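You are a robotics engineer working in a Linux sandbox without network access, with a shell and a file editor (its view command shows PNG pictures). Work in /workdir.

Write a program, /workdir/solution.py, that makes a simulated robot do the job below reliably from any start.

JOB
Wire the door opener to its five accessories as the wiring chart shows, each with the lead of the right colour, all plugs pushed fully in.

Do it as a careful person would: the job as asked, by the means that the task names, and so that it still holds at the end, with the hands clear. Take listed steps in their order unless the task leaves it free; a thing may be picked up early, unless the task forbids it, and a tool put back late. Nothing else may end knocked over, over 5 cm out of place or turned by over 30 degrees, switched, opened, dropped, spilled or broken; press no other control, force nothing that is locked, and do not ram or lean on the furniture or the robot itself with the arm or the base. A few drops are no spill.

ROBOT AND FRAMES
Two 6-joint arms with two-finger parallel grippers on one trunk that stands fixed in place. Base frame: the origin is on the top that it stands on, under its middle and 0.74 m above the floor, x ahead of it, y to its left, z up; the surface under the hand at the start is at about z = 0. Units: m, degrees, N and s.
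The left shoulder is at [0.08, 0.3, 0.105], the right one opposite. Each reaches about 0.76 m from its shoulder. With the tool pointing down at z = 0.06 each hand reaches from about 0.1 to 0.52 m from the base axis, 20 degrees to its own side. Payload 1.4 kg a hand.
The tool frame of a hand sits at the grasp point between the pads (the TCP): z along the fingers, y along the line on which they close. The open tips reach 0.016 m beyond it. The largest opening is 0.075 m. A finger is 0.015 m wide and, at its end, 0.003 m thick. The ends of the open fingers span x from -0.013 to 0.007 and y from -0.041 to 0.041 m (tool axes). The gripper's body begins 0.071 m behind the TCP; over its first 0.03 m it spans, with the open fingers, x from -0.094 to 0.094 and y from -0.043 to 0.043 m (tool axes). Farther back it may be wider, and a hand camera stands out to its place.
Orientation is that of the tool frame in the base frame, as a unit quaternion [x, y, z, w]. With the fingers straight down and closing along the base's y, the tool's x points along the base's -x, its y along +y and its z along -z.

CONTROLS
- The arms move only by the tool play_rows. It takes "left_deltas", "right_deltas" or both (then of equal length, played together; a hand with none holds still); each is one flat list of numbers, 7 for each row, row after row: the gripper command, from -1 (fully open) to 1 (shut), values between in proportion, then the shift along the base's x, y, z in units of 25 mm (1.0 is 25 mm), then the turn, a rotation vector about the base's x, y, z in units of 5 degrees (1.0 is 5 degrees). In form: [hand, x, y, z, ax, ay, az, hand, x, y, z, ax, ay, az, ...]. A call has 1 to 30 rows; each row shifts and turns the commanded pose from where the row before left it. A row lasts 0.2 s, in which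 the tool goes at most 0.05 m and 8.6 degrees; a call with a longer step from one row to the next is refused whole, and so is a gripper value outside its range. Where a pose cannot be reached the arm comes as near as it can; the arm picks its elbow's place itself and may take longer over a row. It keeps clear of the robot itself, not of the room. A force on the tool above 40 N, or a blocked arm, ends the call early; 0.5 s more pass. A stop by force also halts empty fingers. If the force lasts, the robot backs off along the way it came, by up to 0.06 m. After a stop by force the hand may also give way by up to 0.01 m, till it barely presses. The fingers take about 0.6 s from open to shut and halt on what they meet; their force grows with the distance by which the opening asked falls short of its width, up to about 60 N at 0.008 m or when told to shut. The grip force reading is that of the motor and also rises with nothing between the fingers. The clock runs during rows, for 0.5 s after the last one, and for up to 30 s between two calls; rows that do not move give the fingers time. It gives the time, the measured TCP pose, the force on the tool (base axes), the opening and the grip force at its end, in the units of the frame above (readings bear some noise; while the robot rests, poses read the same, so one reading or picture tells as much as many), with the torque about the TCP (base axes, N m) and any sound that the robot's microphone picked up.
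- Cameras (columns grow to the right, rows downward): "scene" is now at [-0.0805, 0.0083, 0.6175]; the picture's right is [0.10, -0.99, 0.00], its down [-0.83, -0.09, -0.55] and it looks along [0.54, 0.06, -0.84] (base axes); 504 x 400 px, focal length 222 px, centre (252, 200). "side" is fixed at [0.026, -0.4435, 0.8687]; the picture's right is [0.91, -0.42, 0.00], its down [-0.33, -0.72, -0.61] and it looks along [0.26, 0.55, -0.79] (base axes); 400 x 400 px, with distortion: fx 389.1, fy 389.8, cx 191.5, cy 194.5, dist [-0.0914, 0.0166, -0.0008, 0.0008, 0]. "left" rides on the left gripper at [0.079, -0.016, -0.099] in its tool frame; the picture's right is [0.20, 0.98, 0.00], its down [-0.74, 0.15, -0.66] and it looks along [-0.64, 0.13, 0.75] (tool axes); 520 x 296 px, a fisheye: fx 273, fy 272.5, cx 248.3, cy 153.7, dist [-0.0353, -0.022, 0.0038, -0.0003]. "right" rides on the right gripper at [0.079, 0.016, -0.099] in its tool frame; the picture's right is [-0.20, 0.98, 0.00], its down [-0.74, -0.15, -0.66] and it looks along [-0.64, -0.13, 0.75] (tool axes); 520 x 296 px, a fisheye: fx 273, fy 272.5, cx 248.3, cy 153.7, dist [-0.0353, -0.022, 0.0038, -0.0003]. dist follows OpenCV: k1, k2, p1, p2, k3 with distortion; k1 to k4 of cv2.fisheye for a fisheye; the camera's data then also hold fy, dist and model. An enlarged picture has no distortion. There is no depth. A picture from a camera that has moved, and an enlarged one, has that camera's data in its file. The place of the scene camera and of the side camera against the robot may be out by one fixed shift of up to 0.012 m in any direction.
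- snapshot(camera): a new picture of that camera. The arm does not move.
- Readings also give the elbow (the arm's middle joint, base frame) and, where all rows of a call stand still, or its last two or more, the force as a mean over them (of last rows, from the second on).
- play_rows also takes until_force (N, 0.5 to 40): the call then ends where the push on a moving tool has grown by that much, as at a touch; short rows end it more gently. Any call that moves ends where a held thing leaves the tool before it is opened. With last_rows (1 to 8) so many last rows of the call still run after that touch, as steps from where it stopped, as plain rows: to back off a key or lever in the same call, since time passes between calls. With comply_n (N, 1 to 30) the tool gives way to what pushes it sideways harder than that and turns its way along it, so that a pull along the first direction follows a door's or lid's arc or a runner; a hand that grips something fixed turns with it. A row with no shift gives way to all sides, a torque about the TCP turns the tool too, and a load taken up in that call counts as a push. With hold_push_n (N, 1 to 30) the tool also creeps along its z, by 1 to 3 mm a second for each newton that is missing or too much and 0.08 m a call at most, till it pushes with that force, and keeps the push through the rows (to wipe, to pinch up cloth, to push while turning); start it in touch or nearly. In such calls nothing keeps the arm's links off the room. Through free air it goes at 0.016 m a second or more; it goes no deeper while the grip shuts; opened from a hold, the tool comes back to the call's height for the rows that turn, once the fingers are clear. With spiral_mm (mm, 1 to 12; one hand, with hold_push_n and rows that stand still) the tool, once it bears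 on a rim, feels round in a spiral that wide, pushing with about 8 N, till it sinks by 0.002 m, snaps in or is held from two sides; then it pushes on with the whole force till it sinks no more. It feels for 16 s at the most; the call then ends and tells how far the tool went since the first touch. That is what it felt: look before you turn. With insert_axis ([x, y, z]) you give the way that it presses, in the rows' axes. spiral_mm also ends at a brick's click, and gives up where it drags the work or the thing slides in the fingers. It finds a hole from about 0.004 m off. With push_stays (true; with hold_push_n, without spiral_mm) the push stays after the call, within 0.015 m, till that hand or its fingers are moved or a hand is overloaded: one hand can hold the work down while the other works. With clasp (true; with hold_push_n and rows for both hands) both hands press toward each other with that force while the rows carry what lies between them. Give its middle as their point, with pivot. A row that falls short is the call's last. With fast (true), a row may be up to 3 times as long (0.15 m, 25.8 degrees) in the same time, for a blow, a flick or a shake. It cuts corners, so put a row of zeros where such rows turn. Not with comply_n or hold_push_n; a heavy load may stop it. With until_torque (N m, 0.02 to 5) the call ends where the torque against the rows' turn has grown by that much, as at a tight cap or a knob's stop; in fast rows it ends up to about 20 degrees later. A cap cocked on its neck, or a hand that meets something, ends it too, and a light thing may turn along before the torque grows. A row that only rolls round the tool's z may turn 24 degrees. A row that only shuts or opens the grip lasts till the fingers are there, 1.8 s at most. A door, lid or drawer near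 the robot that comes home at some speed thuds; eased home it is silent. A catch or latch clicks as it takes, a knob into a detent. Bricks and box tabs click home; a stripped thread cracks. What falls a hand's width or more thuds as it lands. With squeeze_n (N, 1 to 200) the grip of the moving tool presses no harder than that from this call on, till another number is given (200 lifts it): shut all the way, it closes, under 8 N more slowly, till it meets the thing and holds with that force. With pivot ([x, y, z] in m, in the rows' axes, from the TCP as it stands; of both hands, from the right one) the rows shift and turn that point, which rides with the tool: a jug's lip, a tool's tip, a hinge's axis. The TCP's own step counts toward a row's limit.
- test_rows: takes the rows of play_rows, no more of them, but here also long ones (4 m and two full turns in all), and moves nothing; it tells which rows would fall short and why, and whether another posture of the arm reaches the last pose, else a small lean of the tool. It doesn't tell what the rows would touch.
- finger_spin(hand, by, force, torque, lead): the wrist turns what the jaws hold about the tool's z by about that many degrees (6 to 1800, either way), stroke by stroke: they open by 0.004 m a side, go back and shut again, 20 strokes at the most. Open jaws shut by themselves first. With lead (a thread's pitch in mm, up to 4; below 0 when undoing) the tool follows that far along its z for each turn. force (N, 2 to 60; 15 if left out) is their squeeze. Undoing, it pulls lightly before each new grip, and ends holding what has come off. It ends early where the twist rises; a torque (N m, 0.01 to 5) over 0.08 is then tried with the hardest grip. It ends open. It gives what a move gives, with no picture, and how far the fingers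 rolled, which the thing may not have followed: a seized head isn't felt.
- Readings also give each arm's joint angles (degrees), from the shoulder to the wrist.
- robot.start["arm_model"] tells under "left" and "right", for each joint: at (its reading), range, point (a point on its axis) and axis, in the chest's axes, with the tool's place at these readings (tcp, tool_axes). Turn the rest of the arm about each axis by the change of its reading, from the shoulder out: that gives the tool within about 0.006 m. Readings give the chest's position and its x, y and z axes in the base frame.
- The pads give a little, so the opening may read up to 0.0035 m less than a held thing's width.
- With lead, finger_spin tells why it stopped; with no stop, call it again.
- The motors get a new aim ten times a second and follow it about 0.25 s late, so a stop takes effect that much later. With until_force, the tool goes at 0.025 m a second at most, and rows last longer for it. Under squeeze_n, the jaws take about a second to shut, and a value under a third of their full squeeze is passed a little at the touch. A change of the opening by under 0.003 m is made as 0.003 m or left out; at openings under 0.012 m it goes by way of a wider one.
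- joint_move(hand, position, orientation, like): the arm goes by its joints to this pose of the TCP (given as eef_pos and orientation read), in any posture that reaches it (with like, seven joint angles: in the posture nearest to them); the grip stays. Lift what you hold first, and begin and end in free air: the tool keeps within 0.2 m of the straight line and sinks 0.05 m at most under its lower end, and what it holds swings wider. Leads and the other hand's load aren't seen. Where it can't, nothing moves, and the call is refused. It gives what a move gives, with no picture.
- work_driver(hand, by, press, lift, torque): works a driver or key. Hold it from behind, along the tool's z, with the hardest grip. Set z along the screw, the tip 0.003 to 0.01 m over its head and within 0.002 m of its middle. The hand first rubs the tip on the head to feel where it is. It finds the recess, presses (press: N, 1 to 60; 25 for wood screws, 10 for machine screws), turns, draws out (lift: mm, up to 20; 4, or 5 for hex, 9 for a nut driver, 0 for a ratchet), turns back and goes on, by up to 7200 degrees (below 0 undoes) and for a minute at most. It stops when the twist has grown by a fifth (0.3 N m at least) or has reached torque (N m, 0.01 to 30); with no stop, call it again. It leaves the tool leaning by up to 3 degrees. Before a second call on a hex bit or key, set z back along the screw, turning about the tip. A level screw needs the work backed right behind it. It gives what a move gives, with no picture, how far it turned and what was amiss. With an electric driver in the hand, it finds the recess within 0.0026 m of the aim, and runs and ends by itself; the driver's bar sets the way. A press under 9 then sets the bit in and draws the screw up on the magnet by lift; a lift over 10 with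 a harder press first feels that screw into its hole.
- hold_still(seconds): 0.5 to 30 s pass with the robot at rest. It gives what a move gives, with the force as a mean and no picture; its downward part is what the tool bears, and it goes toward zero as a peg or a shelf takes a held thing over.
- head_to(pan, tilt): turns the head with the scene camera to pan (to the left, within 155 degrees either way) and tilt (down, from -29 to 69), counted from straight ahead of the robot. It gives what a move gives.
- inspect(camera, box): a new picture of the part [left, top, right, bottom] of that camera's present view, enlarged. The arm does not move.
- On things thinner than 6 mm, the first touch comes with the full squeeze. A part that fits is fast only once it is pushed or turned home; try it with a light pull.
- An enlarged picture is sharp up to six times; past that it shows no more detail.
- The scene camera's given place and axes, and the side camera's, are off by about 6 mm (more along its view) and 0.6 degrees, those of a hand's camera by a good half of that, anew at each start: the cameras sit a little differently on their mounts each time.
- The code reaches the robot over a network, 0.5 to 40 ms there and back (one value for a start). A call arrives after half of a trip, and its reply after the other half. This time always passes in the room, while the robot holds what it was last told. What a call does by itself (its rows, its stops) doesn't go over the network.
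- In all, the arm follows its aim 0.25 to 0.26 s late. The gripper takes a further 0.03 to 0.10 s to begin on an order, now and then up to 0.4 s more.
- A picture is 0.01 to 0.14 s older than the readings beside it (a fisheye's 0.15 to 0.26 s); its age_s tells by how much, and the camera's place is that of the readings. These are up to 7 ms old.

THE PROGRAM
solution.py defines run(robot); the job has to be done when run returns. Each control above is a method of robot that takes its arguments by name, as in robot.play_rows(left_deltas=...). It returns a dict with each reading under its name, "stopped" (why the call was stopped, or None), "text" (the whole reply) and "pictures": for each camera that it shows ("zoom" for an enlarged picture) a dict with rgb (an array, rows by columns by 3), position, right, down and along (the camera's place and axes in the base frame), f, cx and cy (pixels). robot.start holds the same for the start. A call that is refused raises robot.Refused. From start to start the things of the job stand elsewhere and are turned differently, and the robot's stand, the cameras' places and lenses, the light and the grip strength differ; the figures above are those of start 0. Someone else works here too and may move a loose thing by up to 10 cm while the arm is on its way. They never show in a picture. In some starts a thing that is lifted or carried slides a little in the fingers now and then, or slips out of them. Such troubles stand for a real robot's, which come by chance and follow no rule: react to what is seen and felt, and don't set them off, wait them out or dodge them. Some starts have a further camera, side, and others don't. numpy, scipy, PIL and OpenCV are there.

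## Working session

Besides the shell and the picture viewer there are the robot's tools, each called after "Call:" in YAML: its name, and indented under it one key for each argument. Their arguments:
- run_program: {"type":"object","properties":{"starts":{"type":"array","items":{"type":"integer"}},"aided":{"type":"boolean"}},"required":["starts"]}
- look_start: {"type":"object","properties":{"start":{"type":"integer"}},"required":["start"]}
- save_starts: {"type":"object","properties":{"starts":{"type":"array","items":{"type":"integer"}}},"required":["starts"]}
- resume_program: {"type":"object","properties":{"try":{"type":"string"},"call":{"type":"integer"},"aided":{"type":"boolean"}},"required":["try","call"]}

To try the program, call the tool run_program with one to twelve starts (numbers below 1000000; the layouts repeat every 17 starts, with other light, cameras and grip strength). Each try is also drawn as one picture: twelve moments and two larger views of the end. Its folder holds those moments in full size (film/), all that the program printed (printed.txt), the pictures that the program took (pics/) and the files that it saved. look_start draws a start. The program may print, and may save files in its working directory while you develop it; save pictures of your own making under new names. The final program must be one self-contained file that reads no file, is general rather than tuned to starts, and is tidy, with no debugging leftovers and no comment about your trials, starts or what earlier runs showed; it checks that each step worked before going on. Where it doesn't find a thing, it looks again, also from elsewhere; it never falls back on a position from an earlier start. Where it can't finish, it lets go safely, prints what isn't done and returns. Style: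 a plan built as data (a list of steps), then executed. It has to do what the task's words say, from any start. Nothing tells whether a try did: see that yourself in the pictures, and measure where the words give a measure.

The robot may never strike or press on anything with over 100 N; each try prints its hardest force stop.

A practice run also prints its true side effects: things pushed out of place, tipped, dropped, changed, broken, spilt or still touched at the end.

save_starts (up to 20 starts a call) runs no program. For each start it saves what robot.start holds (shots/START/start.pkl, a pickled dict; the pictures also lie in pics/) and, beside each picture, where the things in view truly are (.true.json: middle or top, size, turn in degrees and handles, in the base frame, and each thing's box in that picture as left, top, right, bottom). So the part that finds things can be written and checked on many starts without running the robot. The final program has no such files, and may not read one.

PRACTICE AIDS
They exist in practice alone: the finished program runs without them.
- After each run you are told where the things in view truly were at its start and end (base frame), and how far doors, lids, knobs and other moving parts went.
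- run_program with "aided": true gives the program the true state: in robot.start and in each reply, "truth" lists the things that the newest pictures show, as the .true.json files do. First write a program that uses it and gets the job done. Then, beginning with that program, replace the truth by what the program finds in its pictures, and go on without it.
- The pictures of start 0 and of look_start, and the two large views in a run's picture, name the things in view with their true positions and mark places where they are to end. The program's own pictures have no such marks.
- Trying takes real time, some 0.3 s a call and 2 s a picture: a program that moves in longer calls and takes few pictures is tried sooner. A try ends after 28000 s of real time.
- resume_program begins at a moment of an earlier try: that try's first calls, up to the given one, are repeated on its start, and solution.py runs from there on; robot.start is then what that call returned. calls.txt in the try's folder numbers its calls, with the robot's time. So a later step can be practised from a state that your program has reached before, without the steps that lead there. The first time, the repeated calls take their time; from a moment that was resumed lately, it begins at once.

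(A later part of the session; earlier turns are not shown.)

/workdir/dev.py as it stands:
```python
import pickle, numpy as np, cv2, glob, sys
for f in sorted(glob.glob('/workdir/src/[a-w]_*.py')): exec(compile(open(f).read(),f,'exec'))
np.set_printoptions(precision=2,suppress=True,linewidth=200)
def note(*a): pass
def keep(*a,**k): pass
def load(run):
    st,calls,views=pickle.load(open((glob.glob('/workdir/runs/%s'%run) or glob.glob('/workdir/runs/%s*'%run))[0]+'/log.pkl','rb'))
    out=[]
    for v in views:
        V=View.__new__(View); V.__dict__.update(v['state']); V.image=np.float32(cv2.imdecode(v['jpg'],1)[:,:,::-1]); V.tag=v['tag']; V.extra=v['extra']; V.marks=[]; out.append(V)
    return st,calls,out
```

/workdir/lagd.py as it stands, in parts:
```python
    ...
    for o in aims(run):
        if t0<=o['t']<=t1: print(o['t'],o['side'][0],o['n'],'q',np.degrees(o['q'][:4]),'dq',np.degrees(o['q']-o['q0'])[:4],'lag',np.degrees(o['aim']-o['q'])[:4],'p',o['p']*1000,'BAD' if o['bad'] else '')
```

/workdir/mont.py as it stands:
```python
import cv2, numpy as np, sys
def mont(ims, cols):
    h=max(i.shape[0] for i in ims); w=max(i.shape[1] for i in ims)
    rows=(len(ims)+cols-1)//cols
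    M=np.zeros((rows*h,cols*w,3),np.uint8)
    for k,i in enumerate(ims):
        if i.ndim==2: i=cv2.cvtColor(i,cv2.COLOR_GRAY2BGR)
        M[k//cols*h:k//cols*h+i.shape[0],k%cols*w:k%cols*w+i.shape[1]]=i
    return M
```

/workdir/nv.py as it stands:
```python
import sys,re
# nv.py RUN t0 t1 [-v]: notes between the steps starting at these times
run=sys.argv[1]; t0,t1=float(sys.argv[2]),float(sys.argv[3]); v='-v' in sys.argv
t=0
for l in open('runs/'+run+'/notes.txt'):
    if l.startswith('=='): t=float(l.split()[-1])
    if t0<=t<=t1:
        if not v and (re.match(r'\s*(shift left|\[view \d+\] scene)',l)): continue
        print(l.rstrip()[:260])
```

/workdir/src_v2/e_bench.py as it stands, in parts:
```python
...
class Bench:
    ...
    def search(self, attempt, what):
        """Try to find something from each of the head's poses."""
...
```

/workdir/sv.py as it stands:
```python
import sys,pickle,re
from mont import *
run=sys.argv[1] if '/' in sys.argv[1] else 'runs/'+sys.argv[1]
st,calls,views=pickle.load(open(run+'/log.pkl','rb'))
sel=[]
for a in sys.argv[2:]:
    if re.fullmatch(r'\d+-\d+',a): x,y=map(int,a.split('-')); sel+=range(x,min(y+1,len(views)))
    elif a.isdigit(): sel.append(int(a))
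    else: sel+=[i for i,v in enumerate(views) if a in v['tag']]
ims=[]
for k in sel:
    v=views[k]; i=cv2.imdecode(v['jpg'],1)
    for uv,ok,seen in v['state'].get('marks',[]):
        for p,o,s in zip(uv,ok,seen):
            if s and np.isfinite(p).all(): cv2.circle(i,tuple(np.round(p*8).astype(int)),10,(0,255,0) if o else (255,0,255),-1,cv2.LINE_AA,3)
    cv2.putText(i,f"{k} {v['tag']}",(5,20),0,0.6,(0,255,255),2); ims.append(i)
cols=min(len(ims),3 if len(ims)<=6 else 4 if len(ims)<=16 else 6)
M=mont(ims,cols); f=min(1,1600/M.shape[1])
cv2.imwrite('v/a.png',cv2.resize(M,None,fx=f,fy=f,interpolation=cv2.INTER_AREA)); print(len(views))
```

```bash
cd /workdir && sed -i "s/np.degrees(o\['q'\]\[:4\]),'dq',np.degrees(o\['q'\]-o\['q0'\])\[:4\],'lag',np.degrees(o\['aim'\]-o\['q'\])\[:4\]/np.degrees(o['q']),'dq',np.degrees(o['q']-o['q0']),'lag',np.degrees(o['aim']-o['q'])/" lagd.py && python3 lagd.py 022_start2 484 530 | cut -c1-190
```

```text
486.3 r 29 q [-85.72  13.65  77.03  60.29  90.01  -0.6 ] dq [-129.53   -0.31  -21.65   14.75  -19.58  -39.31] lag [-0.33  1.25 -1.41  0.08 -0.83 -0.63] p [  89.7  -705.    187.41] 
493.6 r 27 q [ 33.67  -5.18 122.36  37.75 105.91  29.5 ] dq [119.4  -18.83  45.33 -22.54  15.9   30.1 ] lag [-0.46 -0.42  1.71 -1.26  0.55 -0.01] p [ 330.29 -149.6    76.11] 
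495.1 r 4 q [ 32.24  -3.61 126.39  31.5  104.28  28.51] dq [-1.43  1.57  4.03 -6.25 -1.64 -1.  ] lag [-1.75 -0.12  1.76 -1.67 -1.22 -1.77] p [ 334.2  -151.41   53.2 ] 
496.4 r 4 q [ 31.88  -1.74 129.72  26.2  103.7   28.11] dq [-0.36  1.87  3.34 -5.3  -0.57 -0.4 ] lag [-1.58 -0.07  1.93 -2.07 -0.92 -1.65] p [ 334.77 -151.71   32.22] 
497.4 r 1 q [ 31.81  -1.74 129.84  25.61 103.59  27.81] dq [-0.08 -0.    0.11 -0.59 -0.11 -0.3 ] lag [-1.5  -0.07  1.81 -1.48 -0.81 -1.35] p [ 336.28 -151.11   32.32] 
498.3 r 2 q [ 31.52  -1.84 130.47  25.54 103.59  27.71] dq [-0.29 -0.1   0.63 -0.07 -0.01 -0.1 ] lag [-1.44 -1.58  1.67 -1.41 -0.81 -1.25] p [ 334.19 -154.31   29.61] 
499.7 r 4 q [ 29.86   1.87 127.78  25.34 103.46  27.41] dq [-1.66  3.72 -2.69 -0.2  -0.12 -0.29] lag [-1.34  0.2  -0.08 -1.21 -0.68 -0.96] p [ 348.39 -156.32   24.52] 
500.7 r 2 q [ 29.68   2.73 127.21  25.39 103.31  27.4 ] dq [-0.18  0.86 -0.57  0.05 -0.16 -0.01] lag [-1.16  0.31 -0.32 -1.26 -0.53 -0.94] p [ 350.39 -155.8    22.81] 
502.4 r 5 q [ 29.7    2.81 127.17  25.37 103.4   27.5 ] dq [ 0.02  0.08 -0.03 -0.01  0.09  0.1 ] lag [-1.18  0.24 -0.29 -1.24 -0.62 -1.05] p [ 350.59 -155.8    22.6 ] 
503.8 r 4 q [ 31.54  -2.94 126.18  32.05 104.03  29.2 ] dq [ 1.84 -5.75 -0.99  6.67  0.63  1.7 ] lag [-0.36 -1.32 -0.29  0.49  0.65 -0.06] p [ 334.18 -154.5    50.21] 
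505.3 r 5 q [ 21.37  -7.27 128.68  32.16  99.42  18.9 ] dq [-10.18  -4.32   2.5    0.12  -4.61 -10.3 ] lag [-1.88 -1.62  1.71 -1.68 -1.4  -2.16] p [ 340.89 -204.2    56.81] 
506.9 r 5 q [ 10.01  -9.54 130.61  31.26  93.39   7.3 ] dq [-11.36  -2.27   1.92  -0.9   -6.02 -11.6 ] lag [-2.48 -1.04  1.17 -1.54 -1.23 -2.32] p [ 346.19 -253.8    57.41] 
507.8 r 2 q [  9.68  -9.38 130.59  31.2   93.21   7.  ] dq [-0.33  0.16 -0.02 -0.06 -0.19 -0.3 ] lag [-2.15  0.57 -0.59 -1.48 -1.04 -2.02] p [ 346.57 -255.1    56.83] 
509.2 r 4 q [  8.17  -7.22 128.14  31.07  93.21   6.6 ] dq [-1.51  2.16 -2.45 -0.13  0.01 -0.4 ] lag [-1.94  0.83 -0.93 -1.35 -1.05 -1.62] p [ 359.49 -261.3    60.02] 
510.4 r 3 q [  7.83  -5.27 126.1   30.98  93.18   6.41] dq [-0.34  1.95 -2.04 -0.09 -0.03 -0.19] lag [-1.78  0.71 -0.66 -1.26 -1.02 -1.42] p [ 369.39 -261.81   61.61] 
511.4 r 2 q [  7.61  -4.69 125.42  30.95  93.09   6.4 ] dq [-0.22  0.58 -0.68 -0.03 -0.09 -0.  ] lag [-1.74  1.1  -0.95 -1.23 -0.93 -1.42] p [ 372.78 -262.3    62.42] 
512.3 r 2 q [  7.53  -4.15 125.28  30.94  92.98   6.41] dq [-0.08  0.55 -0.15 -0.   -0.11  0.  ] lag [-1.7   0.81 -0.96 -1.22 -0.82 -1.42] p [ 373.18 -262.41   60.41] 
513.4 r 3 q [  7.37  -2.81 124.04  31.26  92.81   6.3 ] dq [-0.16  1.34 -1.23  0.32 -0.17 -0.11] lag [-1.72  0.73 -1.09 -1.54 -0.65 -1.32] p [ 377.49 -262.3    59.8 ] 
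514.9 r 5 q [  8.19  -2.84 124.    31.07  93.8    6.8 ] dq [ 0.82 -0.04 -0.04 -0.19  0.99  0.5 ] lag [-0.99 -0.21 -1.33 -8.21 -0.21 -0.52] p [ 378.29 -260.1    60.51] 
516.4 r 5 q [  8.25  -2.79 123.88  30.72  94.37   6.81] dq [ 0.06  0.05 -0.12 -0.35  0.57  0.01] lag [ -1.28  -0.6   -3.04 -19.05   0.25  -0.55] p [ 380.47 -261.11   61.42] 
518.0 r 5 q [  9.26  -2.79 124.    31.33  94.62   7.3 ] dq [1.01 0.   0.11 0.61 0.25 0.49] lag [-1.01 -0.   -0.11 -0.61 -0.25 -0.49] p [ 376.78 -256.3    60.02] 
518.9 r 2 q [ 10.22  -2.81 123.98  31.39  94.59   8.  ] dq [ 0.96 -0.02 -0.01  0.06 -0.03  0.71] lag [-0.96  0.02  0.01 -0.06  0.03 -0.71] p [ 375.8 -250.4   60.1] 
520.0 r 3 q [ 11.1   -2.78 123.95  33.55  94.6    8.8 ] dq [ 0.89  0.03 -0.03  2.15  0.01  0.8 ] lag [-0.89 -0.03  0.03  0.35 -0.01 -0.8 ] p [ 366.49 -246.6    57.61] 
520.7 r 1 q [ 11.1   -2.76 123.93  33.52  94.6    8.8 ] dq [-0.01  0.02 -0.02 -0.03  0.    0.  ] lag [-0.88 -0.05  0.05 -2.12 -0.01 -0.8 ] p [ 366.68 -246.6    57.61] 
521.9 r 3 q [ 11.83  -5.02 126.09  33.04  94.58   8.81] dq [ 0.74 -2.26  2.15 -0.48 -0.02  0.  ] lag [-0.77 -1.21  1.33 -1.64  0.01 -0.8 ] p [ 358.28 -244.21   58.02] 
523.2 r 4 q [  8.44  -6.34 126.41  32.86  94.58   8.71] dq [-3.39 -1.31  0.32 -0.17 -0.01 -0.1 ] lag [-1.55 -1.21  1.27 -1.47  0.02 -0.71] p [ 361.09 -262.01   63.01] 
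524.2 r 2 q [  8.04  -4.39 124.9   32.63  94.58   8.71] dq [-0.41  1.94 -1.5  -0.23  0.    0.  ] lag [-1.64  0.44 -0.87 -1.24  0.01 -0.71] p [ 368.78 -263.11   61.72] 
525.1 r 2 q [  8.03  -3.29 123.49  32.59  94.58   8.7 ] dq [-0.01  1.1  -1.41 -0.04  0.01 -0.  ] lag [-1.35  0.24 -0.38 -1.2   0.01 -0.7 ] p [ 375.6  -262.21   63.8 ] 
526.1 r 2 q [  8.12  -3.4  123.92  32.71  94.59   8.7 ] dq [ 0.09 -0.1   0.42  0.12  0.01 -0.  ] lag [-1.44 -1.41  1.44 -1.32  0.   -0.7 ] p [ 372.9 -262.1   61.9] 
527.0 r 2 q [  8.02  -2.15 122.73  32.89  94.59   8.7 ] dq [-0.1   1.25 -1.19  0.18 -0.    0.  ] lag [-1.46  0.32 -0.72 -1.5   0.   -0.7 ] p [ 377.6  -262.     61.61] 
528.5 r 5 q [  8.69  -2.18 122.67  32.66  95.31   8.9 ] dq [ 0.67 -0.04 -0.06 -0.23  0.72  0.2 ] lag [-0.84 -0.21 -1.3  -8.21  0.05 -0.19] p [ 378.69 -260.     62.5 ] 
530.0 r 5 q [  8.75  -2.17 122.56  32.35  95.68   9.11] dq [ 0.06  0.02 -0.1  -0.31  0.37  0.21] lag [ -1.11  -0.55  -3.02 -19.14   0.71  -0.4 ] p [ 380.59 -260.31   63.41] 
```

```bash
cd /workdir && cat > tx.py <<'E'
import pickle,re,sys,collections,glob
C=collections.Counter(); ex={}
for d in glob.glob('runs/'+sys.argv[1]+'*'):
    st,calls,_=pickle.load(open(d+'/log.pkl','rb'))
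    for name,k,r in calls:
        if name in('inspect','snapshot'): continue
        for l in r['text'].split('\n'):
            key=re.sub(r'-?\d+(\.\d+)?','#',l)[:200]
            C[name,key]+=1; ex.setdefault((name,key),(d[5:],r.get('time')))
for k,c in sorted(C.items()): print(c,k,ex[k])
E
python3 tx.py 022 | cut -c1-260 | grep -v "left_\|right_" ; python3 lagd.py 022_start2 0 490 | grep " r " | awk '$3>=12' | cut -c1-190
```

```text
6 ('head_to', 'chest axes: [[#, #, #], [#, #, #], [#, #, #]]') ('022_start4', 15.8)
6 ('head_to', 'chest position: [#, #, #]') ('022_start4', 15.8)
6 ('head_to', 'head pan, tilt: [#, #]') ('022_start4', 15.8)
1 ('head_to', 'stops so far: #') ('022_start2', 318.0)
1 ('head_to', 'stops so far: #, the hardest at # N') ('022_start2', 941.2)
6 ('head_to', 'time: #') ('022_start4', 15.8)
45 ('joint_move', 'chest axes: [[#, #, #], [#, #, #], [#, #, #]]') ('022_start4', 2.3)
45 ('joint_move', 'chest position: [#, #, #]') ('022_start4', 2.3)
45 ('joint_move', 'head pan, tilt: [#, #]') ('022_start4', 2.3)
19 ('joint_move', 'stops so far: #') ('022_start4', 100.3)
18 ('joint_move', 'stops so far: #, the hardest at # N') ('022_start4', 1051.1)
45 ('joint_move', 'time: #') ('022_start4', 2.3)
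2927 ('play_rows', 'chest axes: [[#, #, #], [#, #, #], [#, #, #]]') ('022_start4', 1.6)
2927 ('play_rows', 'chest position: [#, #, #]') ('022_start4', 1.6)
2927 ('play_rows', 'head pan, tilt: [#, #]') ('022_start4', 1.6)
38 ('play_rows', 'heard: snap') ('022_start4', 88.7)
1570 ('play_rows', "left joints allow a turn about the tool's z of: [#, #]") ('022_start4', 1.6)
1357 ('play_rows', "right joints allow a turn about the tool's z of: [#, #]") ('022_start4', 8.9)
15 ('play_rows', 'stopped in row # (left hand): the arm was blocked; the commanded pose is now the measured one') ('022_start4', 800.4)
32 ('play_rows', 'stopped in row # (left hand): the force on the tool passed its limit at # N (the readings are from after the stop); the commanded pose is now the measured one') ('022_start4', 1035.9)
15 ('play_rows', 'stopped in row # (right hand): the arm was blocked; the commanded pose is now the measured one') ('022_start4', 88.7)
1493 ('play_rows', 'stops so far: #') ('022_start4', 88.7)
1154 ('play_rows', 'stops so far: #, the hardest at # N') ('022_start4', 1035.9)
2927 ('play_rows', 'time: #') ('022_start4', 1.6)
411.9 r 23 q [  5.98 -10.91 127.31  34.42  93.21   5.2 ] dq [ 90.85 -25.09  50.98 -25.83   2.82   5.09] lag [-1.07  1.01  0.58 -1.31 -0.41 -0.62] p [ 353.8 -274.6   78.1] 
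436.4 r 22 q [-85.43  14.47  76.11  59.66  89.81  -0.5 ] dq [-87.34  40.93 -66.82  26.89  -1.18  -2.  ] lag [-0.62  1.89 -1.77  0.35 -0.87 -0.79] p [  92.9  -711.29  187.91] 
444.7 r 29 q [ 46.11  11.4  104.45  43.26 110.1   41.61] dq [131.54  -3.07  28.35 -16.4   20.28  42.11] lag [-0.42  0.19  1.51 -1.31  0.85  0.22] p [340.39 -51.31  75.  ] 
486.3 r 29 q [-85.72  13.65  77.03  60.29  90.01  -0.6 ] dq [-129.53   -0.31  -21.65   14.75  -19.58  -39.31] lag [-0.33  1.25 -1.41  0.08 -0.83 -0.63] p [  89.7  -705.    187.41] 
```

```bash
cd /workdir && python3 lagd.py 022_start2 0 440 | grep " r " | cut -c1-190 | head -12; grep -n "jump" runs/022_start2/notes.txt | head; python3 - <<'E'
import pickle,numpy as np
st,calls,_=pickle.load(open('/workdir/runs/022_start2/log.pkl','rb'))
for name,k,r in calls[:22]:
    if name in('inspect','snapshot'): continue
    print(name,r['time'],{a:(np.round(b,4).tolist() if a in('position','orientation','like') else b if a=='hand' else len(b)//7 if 'delt' in a else b) for a,b in k.items()},r['right_eef_pos'],r['right_joint angles'])
E
```

```text
9.0 r 5 q [ 0.1  15.29 74.97 66.17 89.7   0.1 ] dq [ -0.52 -10.15   1.46 -15.4    0.41  -0.7 ] lag [-0.45 -1.19  0.88 -1.79  0.68 -0.53] p [ 450.49 -298.4   180.9 ] 
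12.1 r 9 q [-28.14  -0.04 100.08  78.12  90.03  -0.21] dq [-28.26 -15.39  25.1   12.77   0.34  -0.31] lag [-0.21 -0.86  0.77  0.5   0.35 -0.21] p [ 267.19 -411.18  144.01] 
14.8 r 11 q [-84.87  14.18  76.33  60.25  90.39   0.1 ] dq [-56.73  14.22 -23.75 -17.87   0.36   0.31] lag [-0.38  1.73 -2.21 -0.91 -0.01  0.29] p [  95.4  -707.61  187.8 ] 
411.9 r 23 q [  5.98 -10.91 127.31  34.42  93.21   5.2 ] dq [ 90.85 -25.09  50.98 -25.83   2.82   5.09] lag [-1.07  1.01  0.58 -1.31 -0.41 -0.62] p [ 353.8 -274.6   78.1] 
414.8 r 11 q [  8.21 -23.71 135.85  38.34  88.19  -3.2 ] dq [  2.23 -12.8    8.53   3.93  -5.02  -8.4 ] lag [-1.13  0.58  1.24 -1.65 -1.21 -1.55] p [ 300.48 -262.51   79.42] 
416.6 r 5 q [  7.37 -23.68 143.46  27.55  87.92  -4.21] dq [ -0.84   0.02   7.62 -10.8   -0.27  -1.01] lag [-2.31  0.55  1.04 -1.41 -1.73 -1.89] p [ 306.58 -265.3    51.41] 
417.9 r 4 q [  7.14 -21.84 147.1   22.54  87.48  -4.29] dq [-0.23  1.84  3.64 -5.01 -0.44 -0.09] lag [-2.36  1.06  1.59 -2.62 -1.56 -2.08] p [ 304.78 -265.31   31.12] 
419.7 r 1 q [  7.23 -21.95 146.96  22.62  87.18  -4.2 ] dq [ 0.09 -0.11 -0.14  0.08 -0.3   0.1 ] lag [-2.46  1.17  1.72 -2.69 -1.27 -2.18] p [ 305.17 -263.91   32.22] 
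420.8 r 3 q [  5.41 -21.04 146.64  21.4   87.1   -4.5 ] dq [-1.82  0.9  -0.32 -1.22 -0.08 -0.3 ] lag [-2.21  0.81 -0.94 -1.47 -1.18 -1.88] p [ 311.67 -271.2    32.42] 
422.0 r 3 q [  7.22 -14.46 142.89  21.16  87.09  -4.5 ] dq [ 1.81  6.58 -3.75 -0.24 -0.01  0.  ] lag [-1.45  0.97 -1.02 -1.23 -1.18 -1.88] p [ 324.19 -261.51   26.21] 
423.0 r 2 q [  6.96 -13.03 142.64  21.1   87.03  -4.51] dq [-0.26  1.43 -0.24 -0.06 -0.06 -0.01] lag [-1.53  0.77 -0.95 -1.17 -1.12 -1.87] p [ 323.97 -262.6    21.43] 
424.7 r 5 q [  7.18 -13.08 142.59  21.18  87.11  -4.5 ] dq [ 0.22 -0.05 -0.05  0.08  0.08  0.01] lag [-1.76  0.83 -0.9  -1.26 -1.2  -1.88] p [ 323.89 -261.8    21.81] 
2:jump [-0.0 -0.1  0.2  0.5 -0.3 -0.0]
6:jump [ 0.1  0.4 -0.0  0.3 -0.3  0.1]
122:jump [-0.1 -0.5 -0.4  0.1  0.5  0.5]
304:jump [ 0.2 -0.7 -0.1  0.3  0.9  0.7]
362:jump [-0.3 -0.9  1.0 -1.0 -0.0  0.3]
441:jump [-0.3 -0.9  1.1  1.5 -1.1 -1.2]
1324:jump [ 0.0 -0.8  0.9 -0.7 -0.2 -0.3]
1380:jump [-0.0 -0.8  0.6 -0.1  0.8  0.8]
1438:jump [ 0.3 -1.4  1.7 -2.4  1.8 -0.5]
1608:jump [-0.1  0.7 -0.6  0.6  0.8  0.3]
play_rows 1.6 {'left_deltas': 5} [0.3985, -0.2934, 0.1249] [0.7, 25.4, 0.0, 73.5, 81.5, 89.3, 0.8]
joint_move 2.3 {'hand': 'left', 'position': [0.4549, 0.3, 0.1838], 'like': [0.0, 15.0, 0.0, 75.0, 65.0, 90.0, 0.0], 'orientation': [-0.0, 0.9763, -0.0, 0.2164]} [0.3985, -0.2933, 0.1249] [0.7, 25.4, 0.0, 73.5, 81.5, 89.3, 0.8]
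play_rows 4.6 {'left_deltas': 9} [0.3985, -0.2934, 0.1249] [0.7, 25.4, 0.0, 73.5, 81.5, 89.3, 0.8]
play_rows 7.5 {'left_deltas': 11} [0.3985, -0.2933, 0.1249] [0.7, 25.4, 0.0, 73.5, 81.5, 89.3, 0.8]
play_rows 9.0 {'right_deltas': 5} [0.4505, -0.2984, 0.1809] [0.1, 15.3, 0.0, 75.0, 66.2, 89.7, 0.1]
joint_move 9.8 {'hand': 'right', 'position': [0.4549, -0.3, 0.1838], 'like': [0.0, 15.0, 0.0, 75.0, 65.0, 90.0, 0.0], 'orientation': [0.0, 0.9763, -0.0, 0.2164]} [0.454, -0.2982, 0.1813] [0.1, 15.3, 0.0, 75.0, 65.4, 89.7, 0.1]
play_rows 12.1 {'right_deltas': 9} [0.2672, -0.4112, 0.144] [-28.1, -0.1, 0.0, 100.1, 78.2, 90.0, -0.2]
play_rows 14.8 {'right_deltas': 11} [0.0954, -0.7076, 0.1878] [-84.9, 14.2, 0.0, 76.3, 60.2, 90.4, 0.1]
head_to 16.0 {'pan': 0, 'tilt': 50} [0.093, -0.7097, 0.1887] [-85.2, 14.2, 0.0, 76.2, 60.0, 90.4, 0.1]
play_rows 28.4 {'left_deltas': 26} [0.093, -0.7108, 0.1899] [-85.2, 14.3, 0.0, 75.9, 59.9, 90.4, 0.1]
```

```bash
cd /workdir && cat > e10.py <<'E'
import re,sys,glob
# pushes per connect/finish: force levels, truth, snap
for run in sys.argv[1:]:
  for d in sorted(glob.glob('runs/'+run+'*')):
    out=[];cur=None
    for l in open(d+'/notes.txt'):
        if l.startswith(('-- connect','-- finish')): cur=[d[-2:],l[3:].strip()[:34].ljust(34)]; out.append(cur); last=None
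        elif cur is None: continue
        elif l.startswith('   push'):
            f=int(l.split()[1])
            if f<20: continue
            T=re.findall(r'(\d+,-?\d+,\d+/-?\d+/-?\d+)',l)
            T=[t for t in T if not re.match(r'(400|401),',t)]
            F=re.search(r'\[([^\]]*)\]',l).group(1).split()
            cur.append('%d:%s%s'%(f,F[0].split('.')[0],(' '+re.sub(r',-?\d+,',',',T[0])) if T and T[0]!=last else '')); last=T[0] if T else None
        elif 'SOUND' in l and 'snap' in l: cur.append('SNAP')
        elif l.startswith('STOP'): cur.append('B' if 'blocked' in l else 'F')
    for c in out: print(' '.join(c)[:230])
E
python3 e10.py 022 | grep ":"
```

```text
t0 finish WALL BUTTON                 SNAP 20:-20
t0 finish port 4                      20:-19 396,45/-1/1 SNAP 26:-24
t0 connect orange BACKUP BATTERY righ B 20:-21 396,45/1/-1 SNAP 24:-23
t0 connect orange port 6 right        20:-20 396,45/-1/1 24:-24 SNAP 28:-27
t0 connect purple port 5 left         SNAP 20:-19
t0 connect purple KEYPAD right        B 20:-21 396,46/1/-3 SNAP 24:-25
t0 connect white port 1 left          20:-19 395,45/6/0 B 24:-22 396,45/6/1 28:-29 397,45/5/1 31:-32
t0 finish port 1                      20:-21 397,45/4/1 SNAP B 26:-24
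t0 connect white BEAM RECEIVER left   B SNAP B 20:-22
t0 finish port 2                      SNAP 20:-17
t0 finish BEAM SENDER                 20:-23 394,42/8/7 26:-27 30:-31 34:-33 38:-36 395,42/8/7 F 42:-1 F 46:-2
t0 finish BEAM SENDER                 B 20:-20 395,43/5/4 26:-30 395,43/6/4 30:-35 F 34:1 F 38:-36 F 42:-0 F 46:0
t0 finish BEAM SENDER                 20:-22 395,44/5/4 26:-26 30:-30 34:-33 F 38:-0 396,44/5/4 F 42:-1 396,43/4/5 F 46:-1
t0 finish BEAM SENDER                 20:-23 396,43/3/4 26:-28 30:-31 34:-37 F 38:-0 F 42:4 396,41/4/12 F 46:-37
t2 connect white BEAM RECEIVER left   B SNAP 20:-21
t2 connect white port 1 left          SNAP 20:-20
t2 finish port 2                      SNAP 20:-17
t2 finish BEAM SENDER                 20:-24 397,35/31/25 26:-28 30:-30 397,35/30/26 34:-30 397,32/30/31 38:-31 397,31/29/34 42:-26 B 46:-28
t2 connect purple port 5 right        SNAP 20:-21
t2 connect purple KEYPAD right        20:-23 396,45/-2/-1 SNAP 24:-27
t2 finish port 4                      SNAP 20:-20
t2 finish WALL BUTTON                 SNAP 20:-24
t2 connect orange BACKUP BATTERY righ SNAP B 20:-23
t2 connect orange port 6 right        20:-20 396,44/-1/3 B 24:-21 397,44/-1/3 SNAP 28:-28
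t2 finish BEAM SENDER                 20:-24 396,45/1/-1 26:-28 397,45/1/0 SNAP 30:-26
t3 finish WALL BUTTON                 SNAP B 20:-18
t3 finish port 4                      20:-19 396,45/0/0 SNAP 26:-24
t3 connect orange BACKUP BATTERY righ B B 20:-20 396,45/1/1 SNAP 24:-25
t3 connect orange port 6 right        SNAP B 20:-19
t3 connect purple port 5 right        SNAP 20:-18
t3 connect purple KEYPAD right        B B 20:-21 397,45/1/0 SNAP 24:-24
t3 connect white BEAM RECEIVER left   20:-23 396,43/2/4 24:-26 28:-30 396,43/2/6 31:-32 396,43/2/7
t3 finish BEAM RECEIVER               20:-24 396,43/4/5 26:-30 396,43/3/5 30:-34 34:-34 F 38:0 396,43/3/6 F 42:-36 396,42/3/7 F 46:-1
t3 finish BEAM RECEIVER               20:-21 396,43/2/4 26:-26 30:-30 34:-32 397,43/2/4 F 38:-37 F 42:0 F 46:0
t3 finish BEAM RECEIVER               20:-21 397,44/2/4 26:-27 30:-31 34:-34 SNAP 38:-34
t3 connect white port 1 left          20:-19 397,44/-2/4 SNAP B 24:-22
t3 finish port 2                      20:-18 396,44/-2/3 SNAP 26:-24
t3 finish BEAM SENDER                 20:-22 396,44/-1/4 26:-29 397,44/-1/4 SNAP 30:-31
t4 finish WALL BUTTON                 SNAP B 20:-17
t4 finish port 4                      SNAP 20:-20
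t4 connect orange BACKUP BATTERY righ B SNAP B 20:-22
t4 connect orange port 6 right        SNAP 20:-20
t4 connect purple port 5 right        SNAP 20:-20
t4 connect purple KEYPAD right        B SNAP 20:-22
t4 connect white BEAM RECEIVER left   B 20:-23 391,43/1/3 24:-26 28:-29 392,41/1/7 31:-33
t4 connect white port 1 left          20:-19 396,44/0/3 SNAP B 24:-22
t4 connect white BEAM RECEIVER left   20:-21 396,44/0/4 24:-24 28:-28 B 31:-31
t4 finish BEAM RECEIVER               20:-21 396,43/-1/4 26:-28 396,43/0/4 30:-30 34:-34 F 38:-37 396,43/0/5 F 42:2 397,42/0/8 F 46:2 397,42/0/9
t4 finish BEAM RECEIVER               20:-22 396,44/1/3 26:-25 30:-31 396,44/0/3 34:-34 397,44/0/3 F 38:-37 F 42:0 F 46:1 398,43/0/7
t4 finish BEAM RECEIVER               20:-22 397,44/0/4 26:-27 30:-30 34:-35 398,44/0/4 F 38:-0 398,43/0/4 F 42:1 398,43/0/6 F 46:0 398,43/0/7
t4 finish BEAM RECEIVER               20:-21 398,44/0/4 26:-26 30:-29 34:-34 F 38:-36 F 42:-0 F 46:0
t4 finish port 2                      SNAP 20:-20
t4 finish BEAM SENDER                 B 20:-19 396,44/-1/2 SNAP 26:-25
```

```bash
cd /workdir && python3 nv.py 022_start4 885 1165 | awk '/-- connect white BEAM REC/{f=1} f' | grep -E "view|grip|finish|held|touch|press" | cut -c1-160 | tail -48
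```

```text
  [view 270] find white
  [view 271] track white
  [view 272] track white
  [view 273] track white
grip 14.00 [-6.4  0.0 19.2] [ 0.0 -2.3  0.0] err [-0.8  0.4 -0.8]
  [view 274] lifted white
  [view 275] aim BEAM RECEIVER
   held [-6.4  0.0 18.9] [ 0.2 -2.7  0.1] 0.85
  [view 276] aim BEAM RECEIVER
   held [-6.4  0.0 18.8] [ 0.2 -2.7 -0.1] 0.93
  [view 277] aim BEAM RECEIVER
   held [-6.5 -0.0 19.0] [ 0.0 -2.6  0.1] 0.93
   touch [ 0.8  0.3 -0.4] [-0.1  0.1  0.0] 401,100,45/0/1 392,195,44/0/3
   pressed [ 2.2 -0.6 -0.2] 401,100,45/0/1 394,195,44/0/4
-- finish BEAM RECEIVER
  [view 282] find white
  [view 283] track white
  [view 284] track white
  [view 285] track white
grip 14.20 [-8.2  0.0 21.8] [0.0 9.0 0.0] err [0.9 0.8 0.6]
-- finish BEAM RECEIVER
  [view 290] find white
  [view 291] track white
  [view 292] track white
  [view 293] track white
  [view 294] track white
grip 14.00 [-5.8  0.0 21.1] [0.0 8.6 0.0] err [-1.5  0.5 -0.6]
-- finish BEAM RECEIVER
  [view 299] find white
  [view 300] track white
  [view 301] track white
  [view 302] track white
  [view 303] track white
grip 14.20 [-8.3 -0.0 20.9] [0.0 7.4 0.0] err [ 0.2 -0.3  0.7]
-- finish BEAM RECEIVER
  [view 308] find white
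  [view 309] track white
  [view 310] track white
  [view 311] track white
  [view 312] track white
grip 14.00 [-6.7 -0.0 21.3] [0.0 8.4 0.0] err [-0.7 -0.4 -0.3]
```

```bash
cd /workdir && python3 sv.py 022_start4 277 282 285 294 303 312
```

```text
391
```

View /workdir/v/a.png

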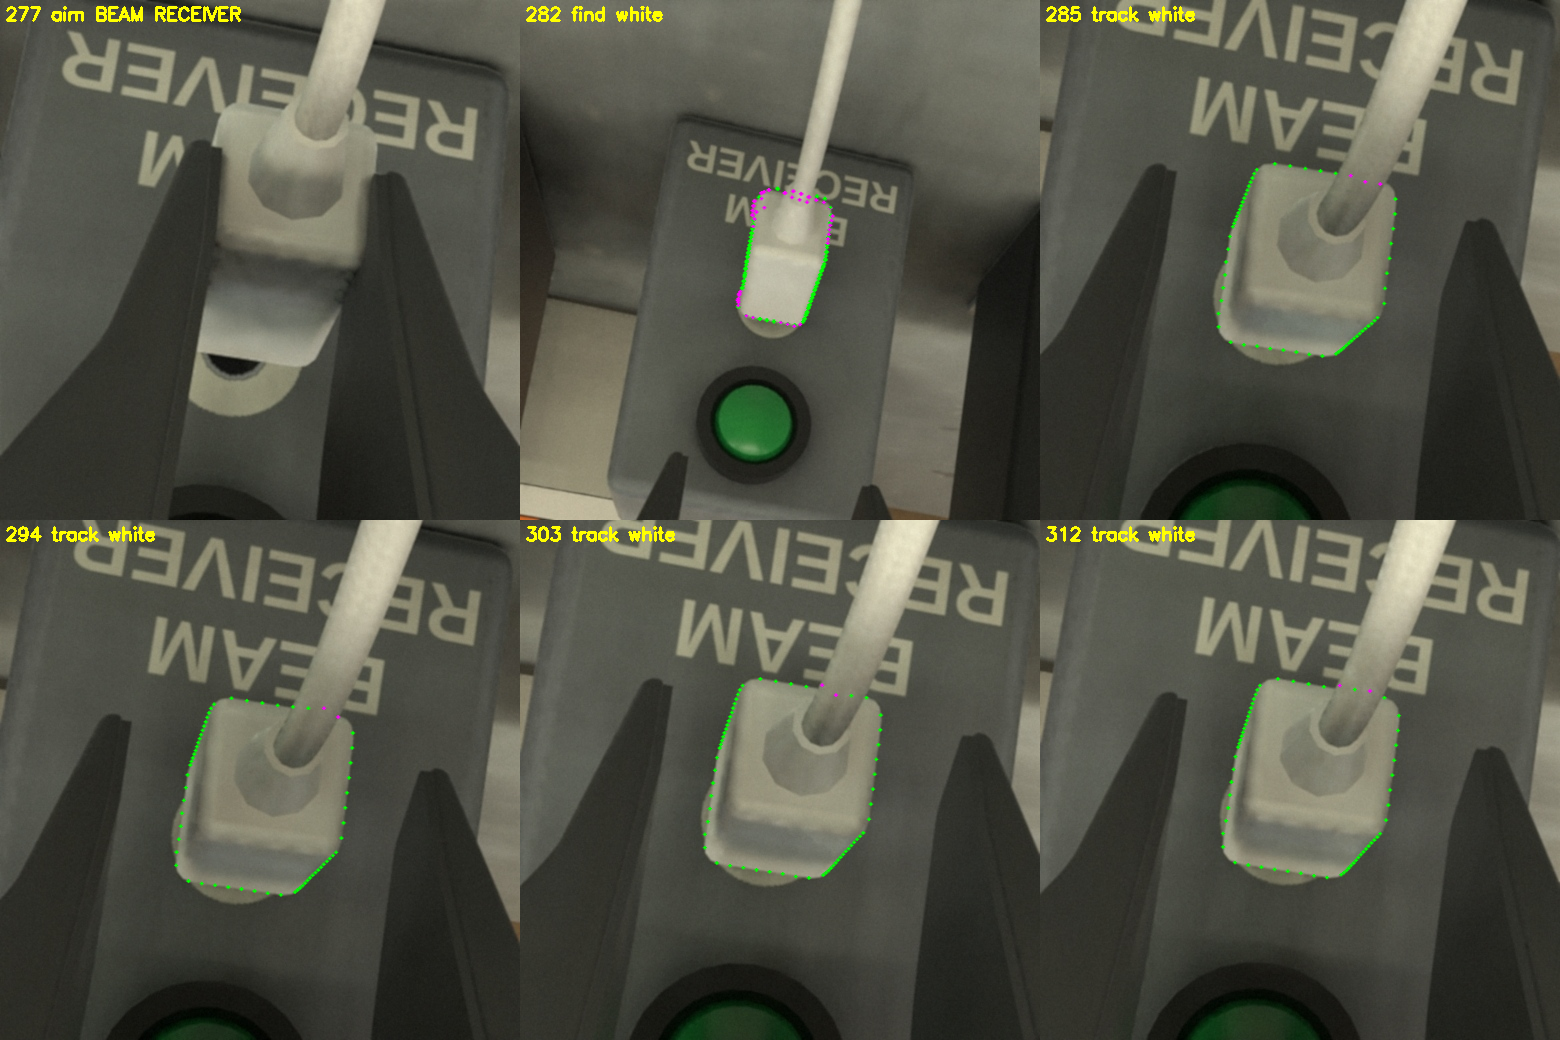

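```bash
cd /workdir && cat > e11.py <<'E'
import re,sys,glob,numpy as np
f=lambda s: [np.array(x.split(),float) for x in re.findall(r'\[([-\d. ]*)\]',s)]
rows=[]
for run in sys.argv[1:]:
  for d in sorted(glob.glob('runs/'+run+'*')):
    S={}
    for l in open(d+'/notes.txt'):
        if l.startswith('-- connect'): w=l.split(); arm=w[-1]; name=' '.join(w[3:-1]); n=0
        if l.startswith('sight'):
            nm=re.match(r'sight (.*?) ?(\[|$)',l).group(1); v=f(l)
            if v: S[nm]=v[1]
        if l.startswith(('track','find')): v=f(l); tab=v[-1]
        if l.startswith('grip'): g=f(l)[1]
        if l.startswith('   held'): h=f(l)[1]
        if l.startswith('   touch') and n==0:
            n=1; rel=f(l)[1]
            T=[t for t in re.findall(r'(\d+),-?\d+,\d+/(-?\d+)/(-?\d+)',l) if int(t[0])<398]
            if not T: continue
            yaw,tilt=map(int,T[0][1:])
            from scipy.spatial.transform import Rotation as R
            M=R.from_rotvec(np.radians(tab)).as_matrix(); tp=-np.degrees(np.arcsin(M[2,0]))
            true=S[name][1]+rel[1]+tilt   # socket pitch in the arm's reckoning (about +y)
            tyaw=S[name][2]+rel[2]-yaw
            rows.append((true-S[name][1],true-tp,true-tp-(h[1]-g[1]),true,tyaw-S[name][2],tyaw))
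            print(d[-8:],arm[0],name[:10].ljust(10),'true %5.1f ring %5.1f table %5.1f  h-g %4.1f | yaw true %5.1f ring %5.1f'%(true,S[name][1],tp,h[1]-g[1],tyaw,S[name][2]))
rows=np.array(rows); print(rows.mean(0).round(1),rows.std(0).round(1))
E
python3 e11.py 019 022
```

```text
9_start0 r WALL BUTTO true  -1.1 ring   0.9 table   1.4  h-g -0.2 | yaw true  -2.1 ring  -1.9
9_start0 r port 4     true  -1.8 ring   0.0 table   1.1  h-g  0.0 | yaw true  -2.5 ring  -2.2
9_start0 r BACKUP BAT true  -0.6 ring  -0.9 table   0.2  h-g  0.2 | yaw true  -1.8 ring  -1.6
9_start0 r port 6     true  -1.6 ring  -0.1 table   0.1  h-g  0.0 | yaw true  -1.7 ring  -2.1
9_start0 l port 5     true  -0.1 ring  -0.2 table  -0.2  h-g  0.0 | yaw true  -1.0 ring  -1.1
9_start0 r KEYPAD     true   0.3 ring   0.5 table   1.7  h-g -0.6 | yaw true  -2.3 ring  -1.5
9_start0 r port 2     true   1.2 ring  -1.2 table   1.8  h-g  0.2 | yaw true  -2.4 ring  -2.4
9_start0 l BEAM SENDE true   0.5 ring  -2.2 table   1.5  h-g  0.4 | yaw true  -0.9 ring  -1.2
9_start0 l BEAM SENDE true  -1.7 ring  -2.2 table   1.1  h-g -0.2 | yaw true  -1.3 ring  -1.2
9_start1 l port 1     true   1.9 ring  -1.4 table  -0.0  h-g  0.3 | yaw true   2.4 ring   1.2
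9_start1 l BEAM RECEI true   0.0 ring  -3.0 table   0.1  h-g -0.3 | yaw true   1.4 ring   1.3
9_start1 r WALL BUTTO true  -1.8 ring  -1.6 table  -3.6  h-g  0.8 | yaw true   1.9 ring   3.3
9_start1 r port 4     true  -0.8 ring  -0.6 table  -1.1  h-g  0.6 | yaw true   2.4 ring   2.6
9_start1 r port 4     true  -1.0 ring  -0.6 table  -0.8  h-g  0.1 | yaw true   2.2 ring   2.6
9_start1 r port 5     true  11.8 ring  -0.7 table   0.4  h-g -2.1 | yaw true  -0.2 ring   2.7
9_start1 r port 5     true  -1.4 ring  -0.7 table   0.8  h-g -0.7 | yaw true   2.1 ring   2.7
9_start1 r KEYPAD     true  -3.6 ring  -2.6 table   4.5  h-g -0.7 | yaw true   2.0 ring   3.6
9_start1 l port 2     true  -0.6 ring  -2.6 table   4.2  h-g -0.7 | yaw true   1.6 ring   1.4
9_start1 l BEAM SENDE true  -0.5 ring  -2.8 table   0.4  h-g  0.5 | yaw true   2.3 ring   1.1
9_start1 r BACKUP BAT true  -4.2 ring  -4.6 table  -2.8  h-g  0.3 | yaw true   3.3 ring   3.6
9_start1 r port 6     true  -0.5 ring  -1.2 table   0.3  h-g  0.5 | yaw true   2.9 ring   2.8
9_start2 l BEAM RECEI true   0.0 ring  -2.1 table   0.3  h-g -0.1 | yaw true  -2.5 ring  -2.6
9_start2 l port 1     true   1.7 ring  -0.7 table   1.4  h-g -0.2 | yaw true  -2.3 ring  -2.9
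9_start2 l port 2     true   0.3 ring  -2.1 table   0.8  h-g -0.4 | yaw true  -3.1 ring  -2.7
9_start2 l BEAM SENDE true   0.7 ring  -1.7 table   0.6  h-g -0.2 | yaw true  -2.8 ring  -2.8
9_start3 r WALL BUTTO true  -4.0 ring  -0.9 table  -0.7  h-g -0.3 | yaw true  -1.8 ring  -1.7
9_start3 r port 4     true  -0.3 ring  -1.8 table  -1.5  h-g  0.3 | yaw true  -2.5 ring  -2.0
9_start3 r BACKUP BAT true  -0.2 ring  -1.6 table  -0.0  h-g  0.0 | yaw true  -2.0 ring  -1.6
9_start3 r port 6     true  -2.8 ring  -1.9 table   0.1  h-g -0.2 | yaw true  -2.4 ring  -1.8
9_start3 r port 5     true  -3.5 ring  -1.8 table  -0.6  h-g  0.1 | yaw true  -2.1 ring  -1.8
9_start3 r port 2     true  -0.8 ring  -2.6 table   1.0  h-g -0.5 | yaw true  -3.1 ring  -2.3
9_start3 l BEAM SENDE true   7.6 ring   4.0 table   3.3  h-g -0.2 | yaw true   0.2 ring  -0.4
2_start0 r WALL BUTTO true   0.1 ring   0.9 table   1.3  h-g -0.1 | yaw true  -2.2 ring  -2.1
2_start0 r port 4     true  -0.1 ring  -0.1 table   0.2  h-g  0.1 | yaw true  -2.9 ring  -2.2
2_start0 r BACKUP BAT true  -2.2 ring  -0.9 table   0.5  h-g -0.5 | yaw true  -2.6 ring  -1.8
2_start0 r port 6     true   1.2 ring  -0.1 table   0.2  h-g  0.7 | yaw true  -2.6 ring  -2.2
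2_start0 l port 5     true   0.2 ring  -0.2 table   1.0  h-g -0.3 | yaw true  -0.9 ring  -1.2
2_start0 r KEYPAD     true  -2.7 ring   0.6 table   2.2  h-g  0.1 | yaw true  -2.3 ring  -1.6
2_start0 l port 1     true   2.7 ring  -0.8 table  -0.4  h-g  3.5 | yaw true  -0.5 ring  -1.3
2_start0 l BEAM RECEI true  -2.1 ring  -2.2 table   0.8  h-g  0.1 | yaw true  -1.4 ring  -0.9
2_start0 l port 2     true  -1.6 ring  -1.9 table   1.4  h-g  0.3 | yaw true  -0.6 ring  -0.8
2_start0 l BEAM SENDE true  -2.1 ring  -2.2 table   0.3  h-g  0.0 | yaw true  -1.2 ring  -1.2
2_start2 l BEAM RECEI true   0.2 ring  -2.0 table  -0.0  h-g  0.1 | yaw true  -2.0 ring  -2.5
2_start2 l port 1     true   0.1 ring  -0.8 table   1.3  h-g -0.1 | yaw true  -2.7 ring  -2.8
2_start2 l port 2     true  -0.4 ring  -2.0 table   0.5  h-g -0.3 | yaw true  -2.8 ring  -2.5
2_start2 l BEAM SENDE true   0.0 ring  -1.8 table   0.6  h-g -0.2 | yaw true  -4.2 ring  -2.7
2_start2 r port 5     true  -0.2 ring  -1.1 table  -1.4  h-g  1.0 | yaw true  -0.4 ring   0.1
2_start2 r KEYPAD     true   0.4 ring   0.6 table   0.6  h-g -0.4 | yaw true  -0.5 ring   0.1
2_start2 r KEYPAD     true  -0.1 ring   0.6 table  -0.0  h-g  0.1 | yaw true  -0.4 ring   0.1
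2_start2 r KEYPAD     true   0.0 ring   0.6 table  -1.3  h-g  1.0 | yaw true  -0.6 ring   0.1
2_start2 r KEYPAD     true   0.0 ring   0.6 table   0.3  h-g  0.0 | yaw true   0.4 ring   0.1
2_start2 r port 4     true  -0.3 ring  -1.2 table   0.1  h-g  0.7 | yaw true  -1.1 ring  -0.0
2_start2 r WALL BUTTO true   0.2 ring   0.1 table   0.6  h-g  0.4 | yaw true   0.2 ring   0.2
2_start2 r BACKUP BAT true   0.4 ring  -0.4 table   1.3  h-g  0.2 | yaw true   0.0 ring   0.3
2_start2 r port 6     true   1.5 ring  -1.0 table   1.4  h-g  0.2 | yaw true  -0.8 ring   0.1
2_start2 l BEAM SENDE true   4.8 ring  -1.8 table  -6.5  h-g  3.0 | yaw true  -3.7 ring  -2.7
2_start3 r WALL BUTTO true  -1.7 ring  -0.8 table  -0.5  h-g  0.1 | yaw true  -2.5 ring  -1.7
2_start3 r port 4     true  -0.2 ring  -1.7 table  -0.1  h-g -0.6 | yaw true  -3.0 ring  -2.0
2_start3 r BACKUP BAT true  -0.1 ring  -1.6 table   0.2  h-g  0.6 | yaw true  -1.5 ring  -1.5
2_start3 r port 6     true  -0.7 ring  -1.9 table   0.5  h-g  0.0 | yaw true  -2.0 ring  -1.9
2_start3 r port 5     true  -1.1 ring  -1.8 table  -0.0  h-g  0.0 | yaw true  -2.9 ring  -2.0
2_start3 r KEYPAD     true  -1.5 ring  -0.8 table  12.7  h-g -0.3 | yaw true  -1.9 ring  -1.3
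2_start3 l BEAM RECEI true   6.4 ring   2.6 table   5.4  h-g -0.8 | yaw true   0.3 ring  -0.2
2_start3 l BEAM RECEI true   7.1 ring   2.6 table   5.3  h-g -0.6 | yaw true  -0.3 ring  -0.2
2_start3 l BEAM RECEI true   6.9 ring   2.6 table   5.0  h-g  0.0 | yaw true   0.4 ring  -0.2
2_start3 l port 1     true   6.3 ring   3.5 table   5.0  h-g -0.6 | yaw true   0.5 ring  -0.4
2_start3 r port 2     true  -2.1 ring  -2.7 table   1.2  h-g -0.2 | yaw true  -2.7 ring  -2.3
2_start3 l BEAM SENDE true   7.0 ring   4.2 table   2.6  h-g -0.5 | yaw true  -0.6 ring  -0.1
2_start4 r WALL BUTTO true   1.8 ring   1.8 table   2.3  h-g -0.1 | yaw true  -2.1 ring  -1.6
2_start4 r port 4     true   0.4 ring   0.2 table   1.7  h-g -0.1 | yaw true  -2.3 ring  -2.0
2_start4 r BACKUP BAT true   2.7 ring   1.1 table   2.3  h-g -0.2 | yaw true  -2.0 ring  -1.6
2_start4 r port 6     true   1.6 ring   0.5 table   2.4  h-g -0.1 | yaw true  -2.8 ring  -2.0
2_start4 r port 5     true   2.1 ring   0.4 table   1.7  h-g  0.1 | yaw true  -2.9 ring  -2.0
2_start4 r KEYPAD     true   2.4 ring   2.2 table   1.5  h-g -0.4 | yaw true  -2.3 ring  -1.7
2_start4 l BEAM RECEI true   2.0 ring  -1.4 table   1.6  h-g -0.1 | yaw true   0.1 ring   0.6
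2_start4 l BEAM RECEI true   1.3 ring  -1.4 table   1.1  h-g  0.0 | yaw true   0.0 ring   0.6
2_start4 l BEAM RECEI true   1.7 ring  -1.4 table   0.9  h-g  0.7 | yaw true   0.1 ring   0.6
2_start4 l port 1     true   0.9 ring  -0.4 table   2.7  h-g -1.4 | yaw true   0.3 ring   0.2
2_start4 l BEAM RECEI true   1.7 ring  -1.4 table   1.3  h-g -0.3 | yaw true   0.6 ring   0.6
2_start4 r port 2     true   1.1 ring  -1.2 table   2.7  h-g -0.4 | yaw true  -2.2 ring  -2.2
2_start4 l BEAM SENDE true   1.7 ring  -0.8 table   0.5  h-g -0.2 | yaw true   0.3 ring   0.5
[ 1.2 -0.5 -0.5  0.5 -0.3 -1. ] [2.2 3.1 3.  2.7 0.6 1.7]
```

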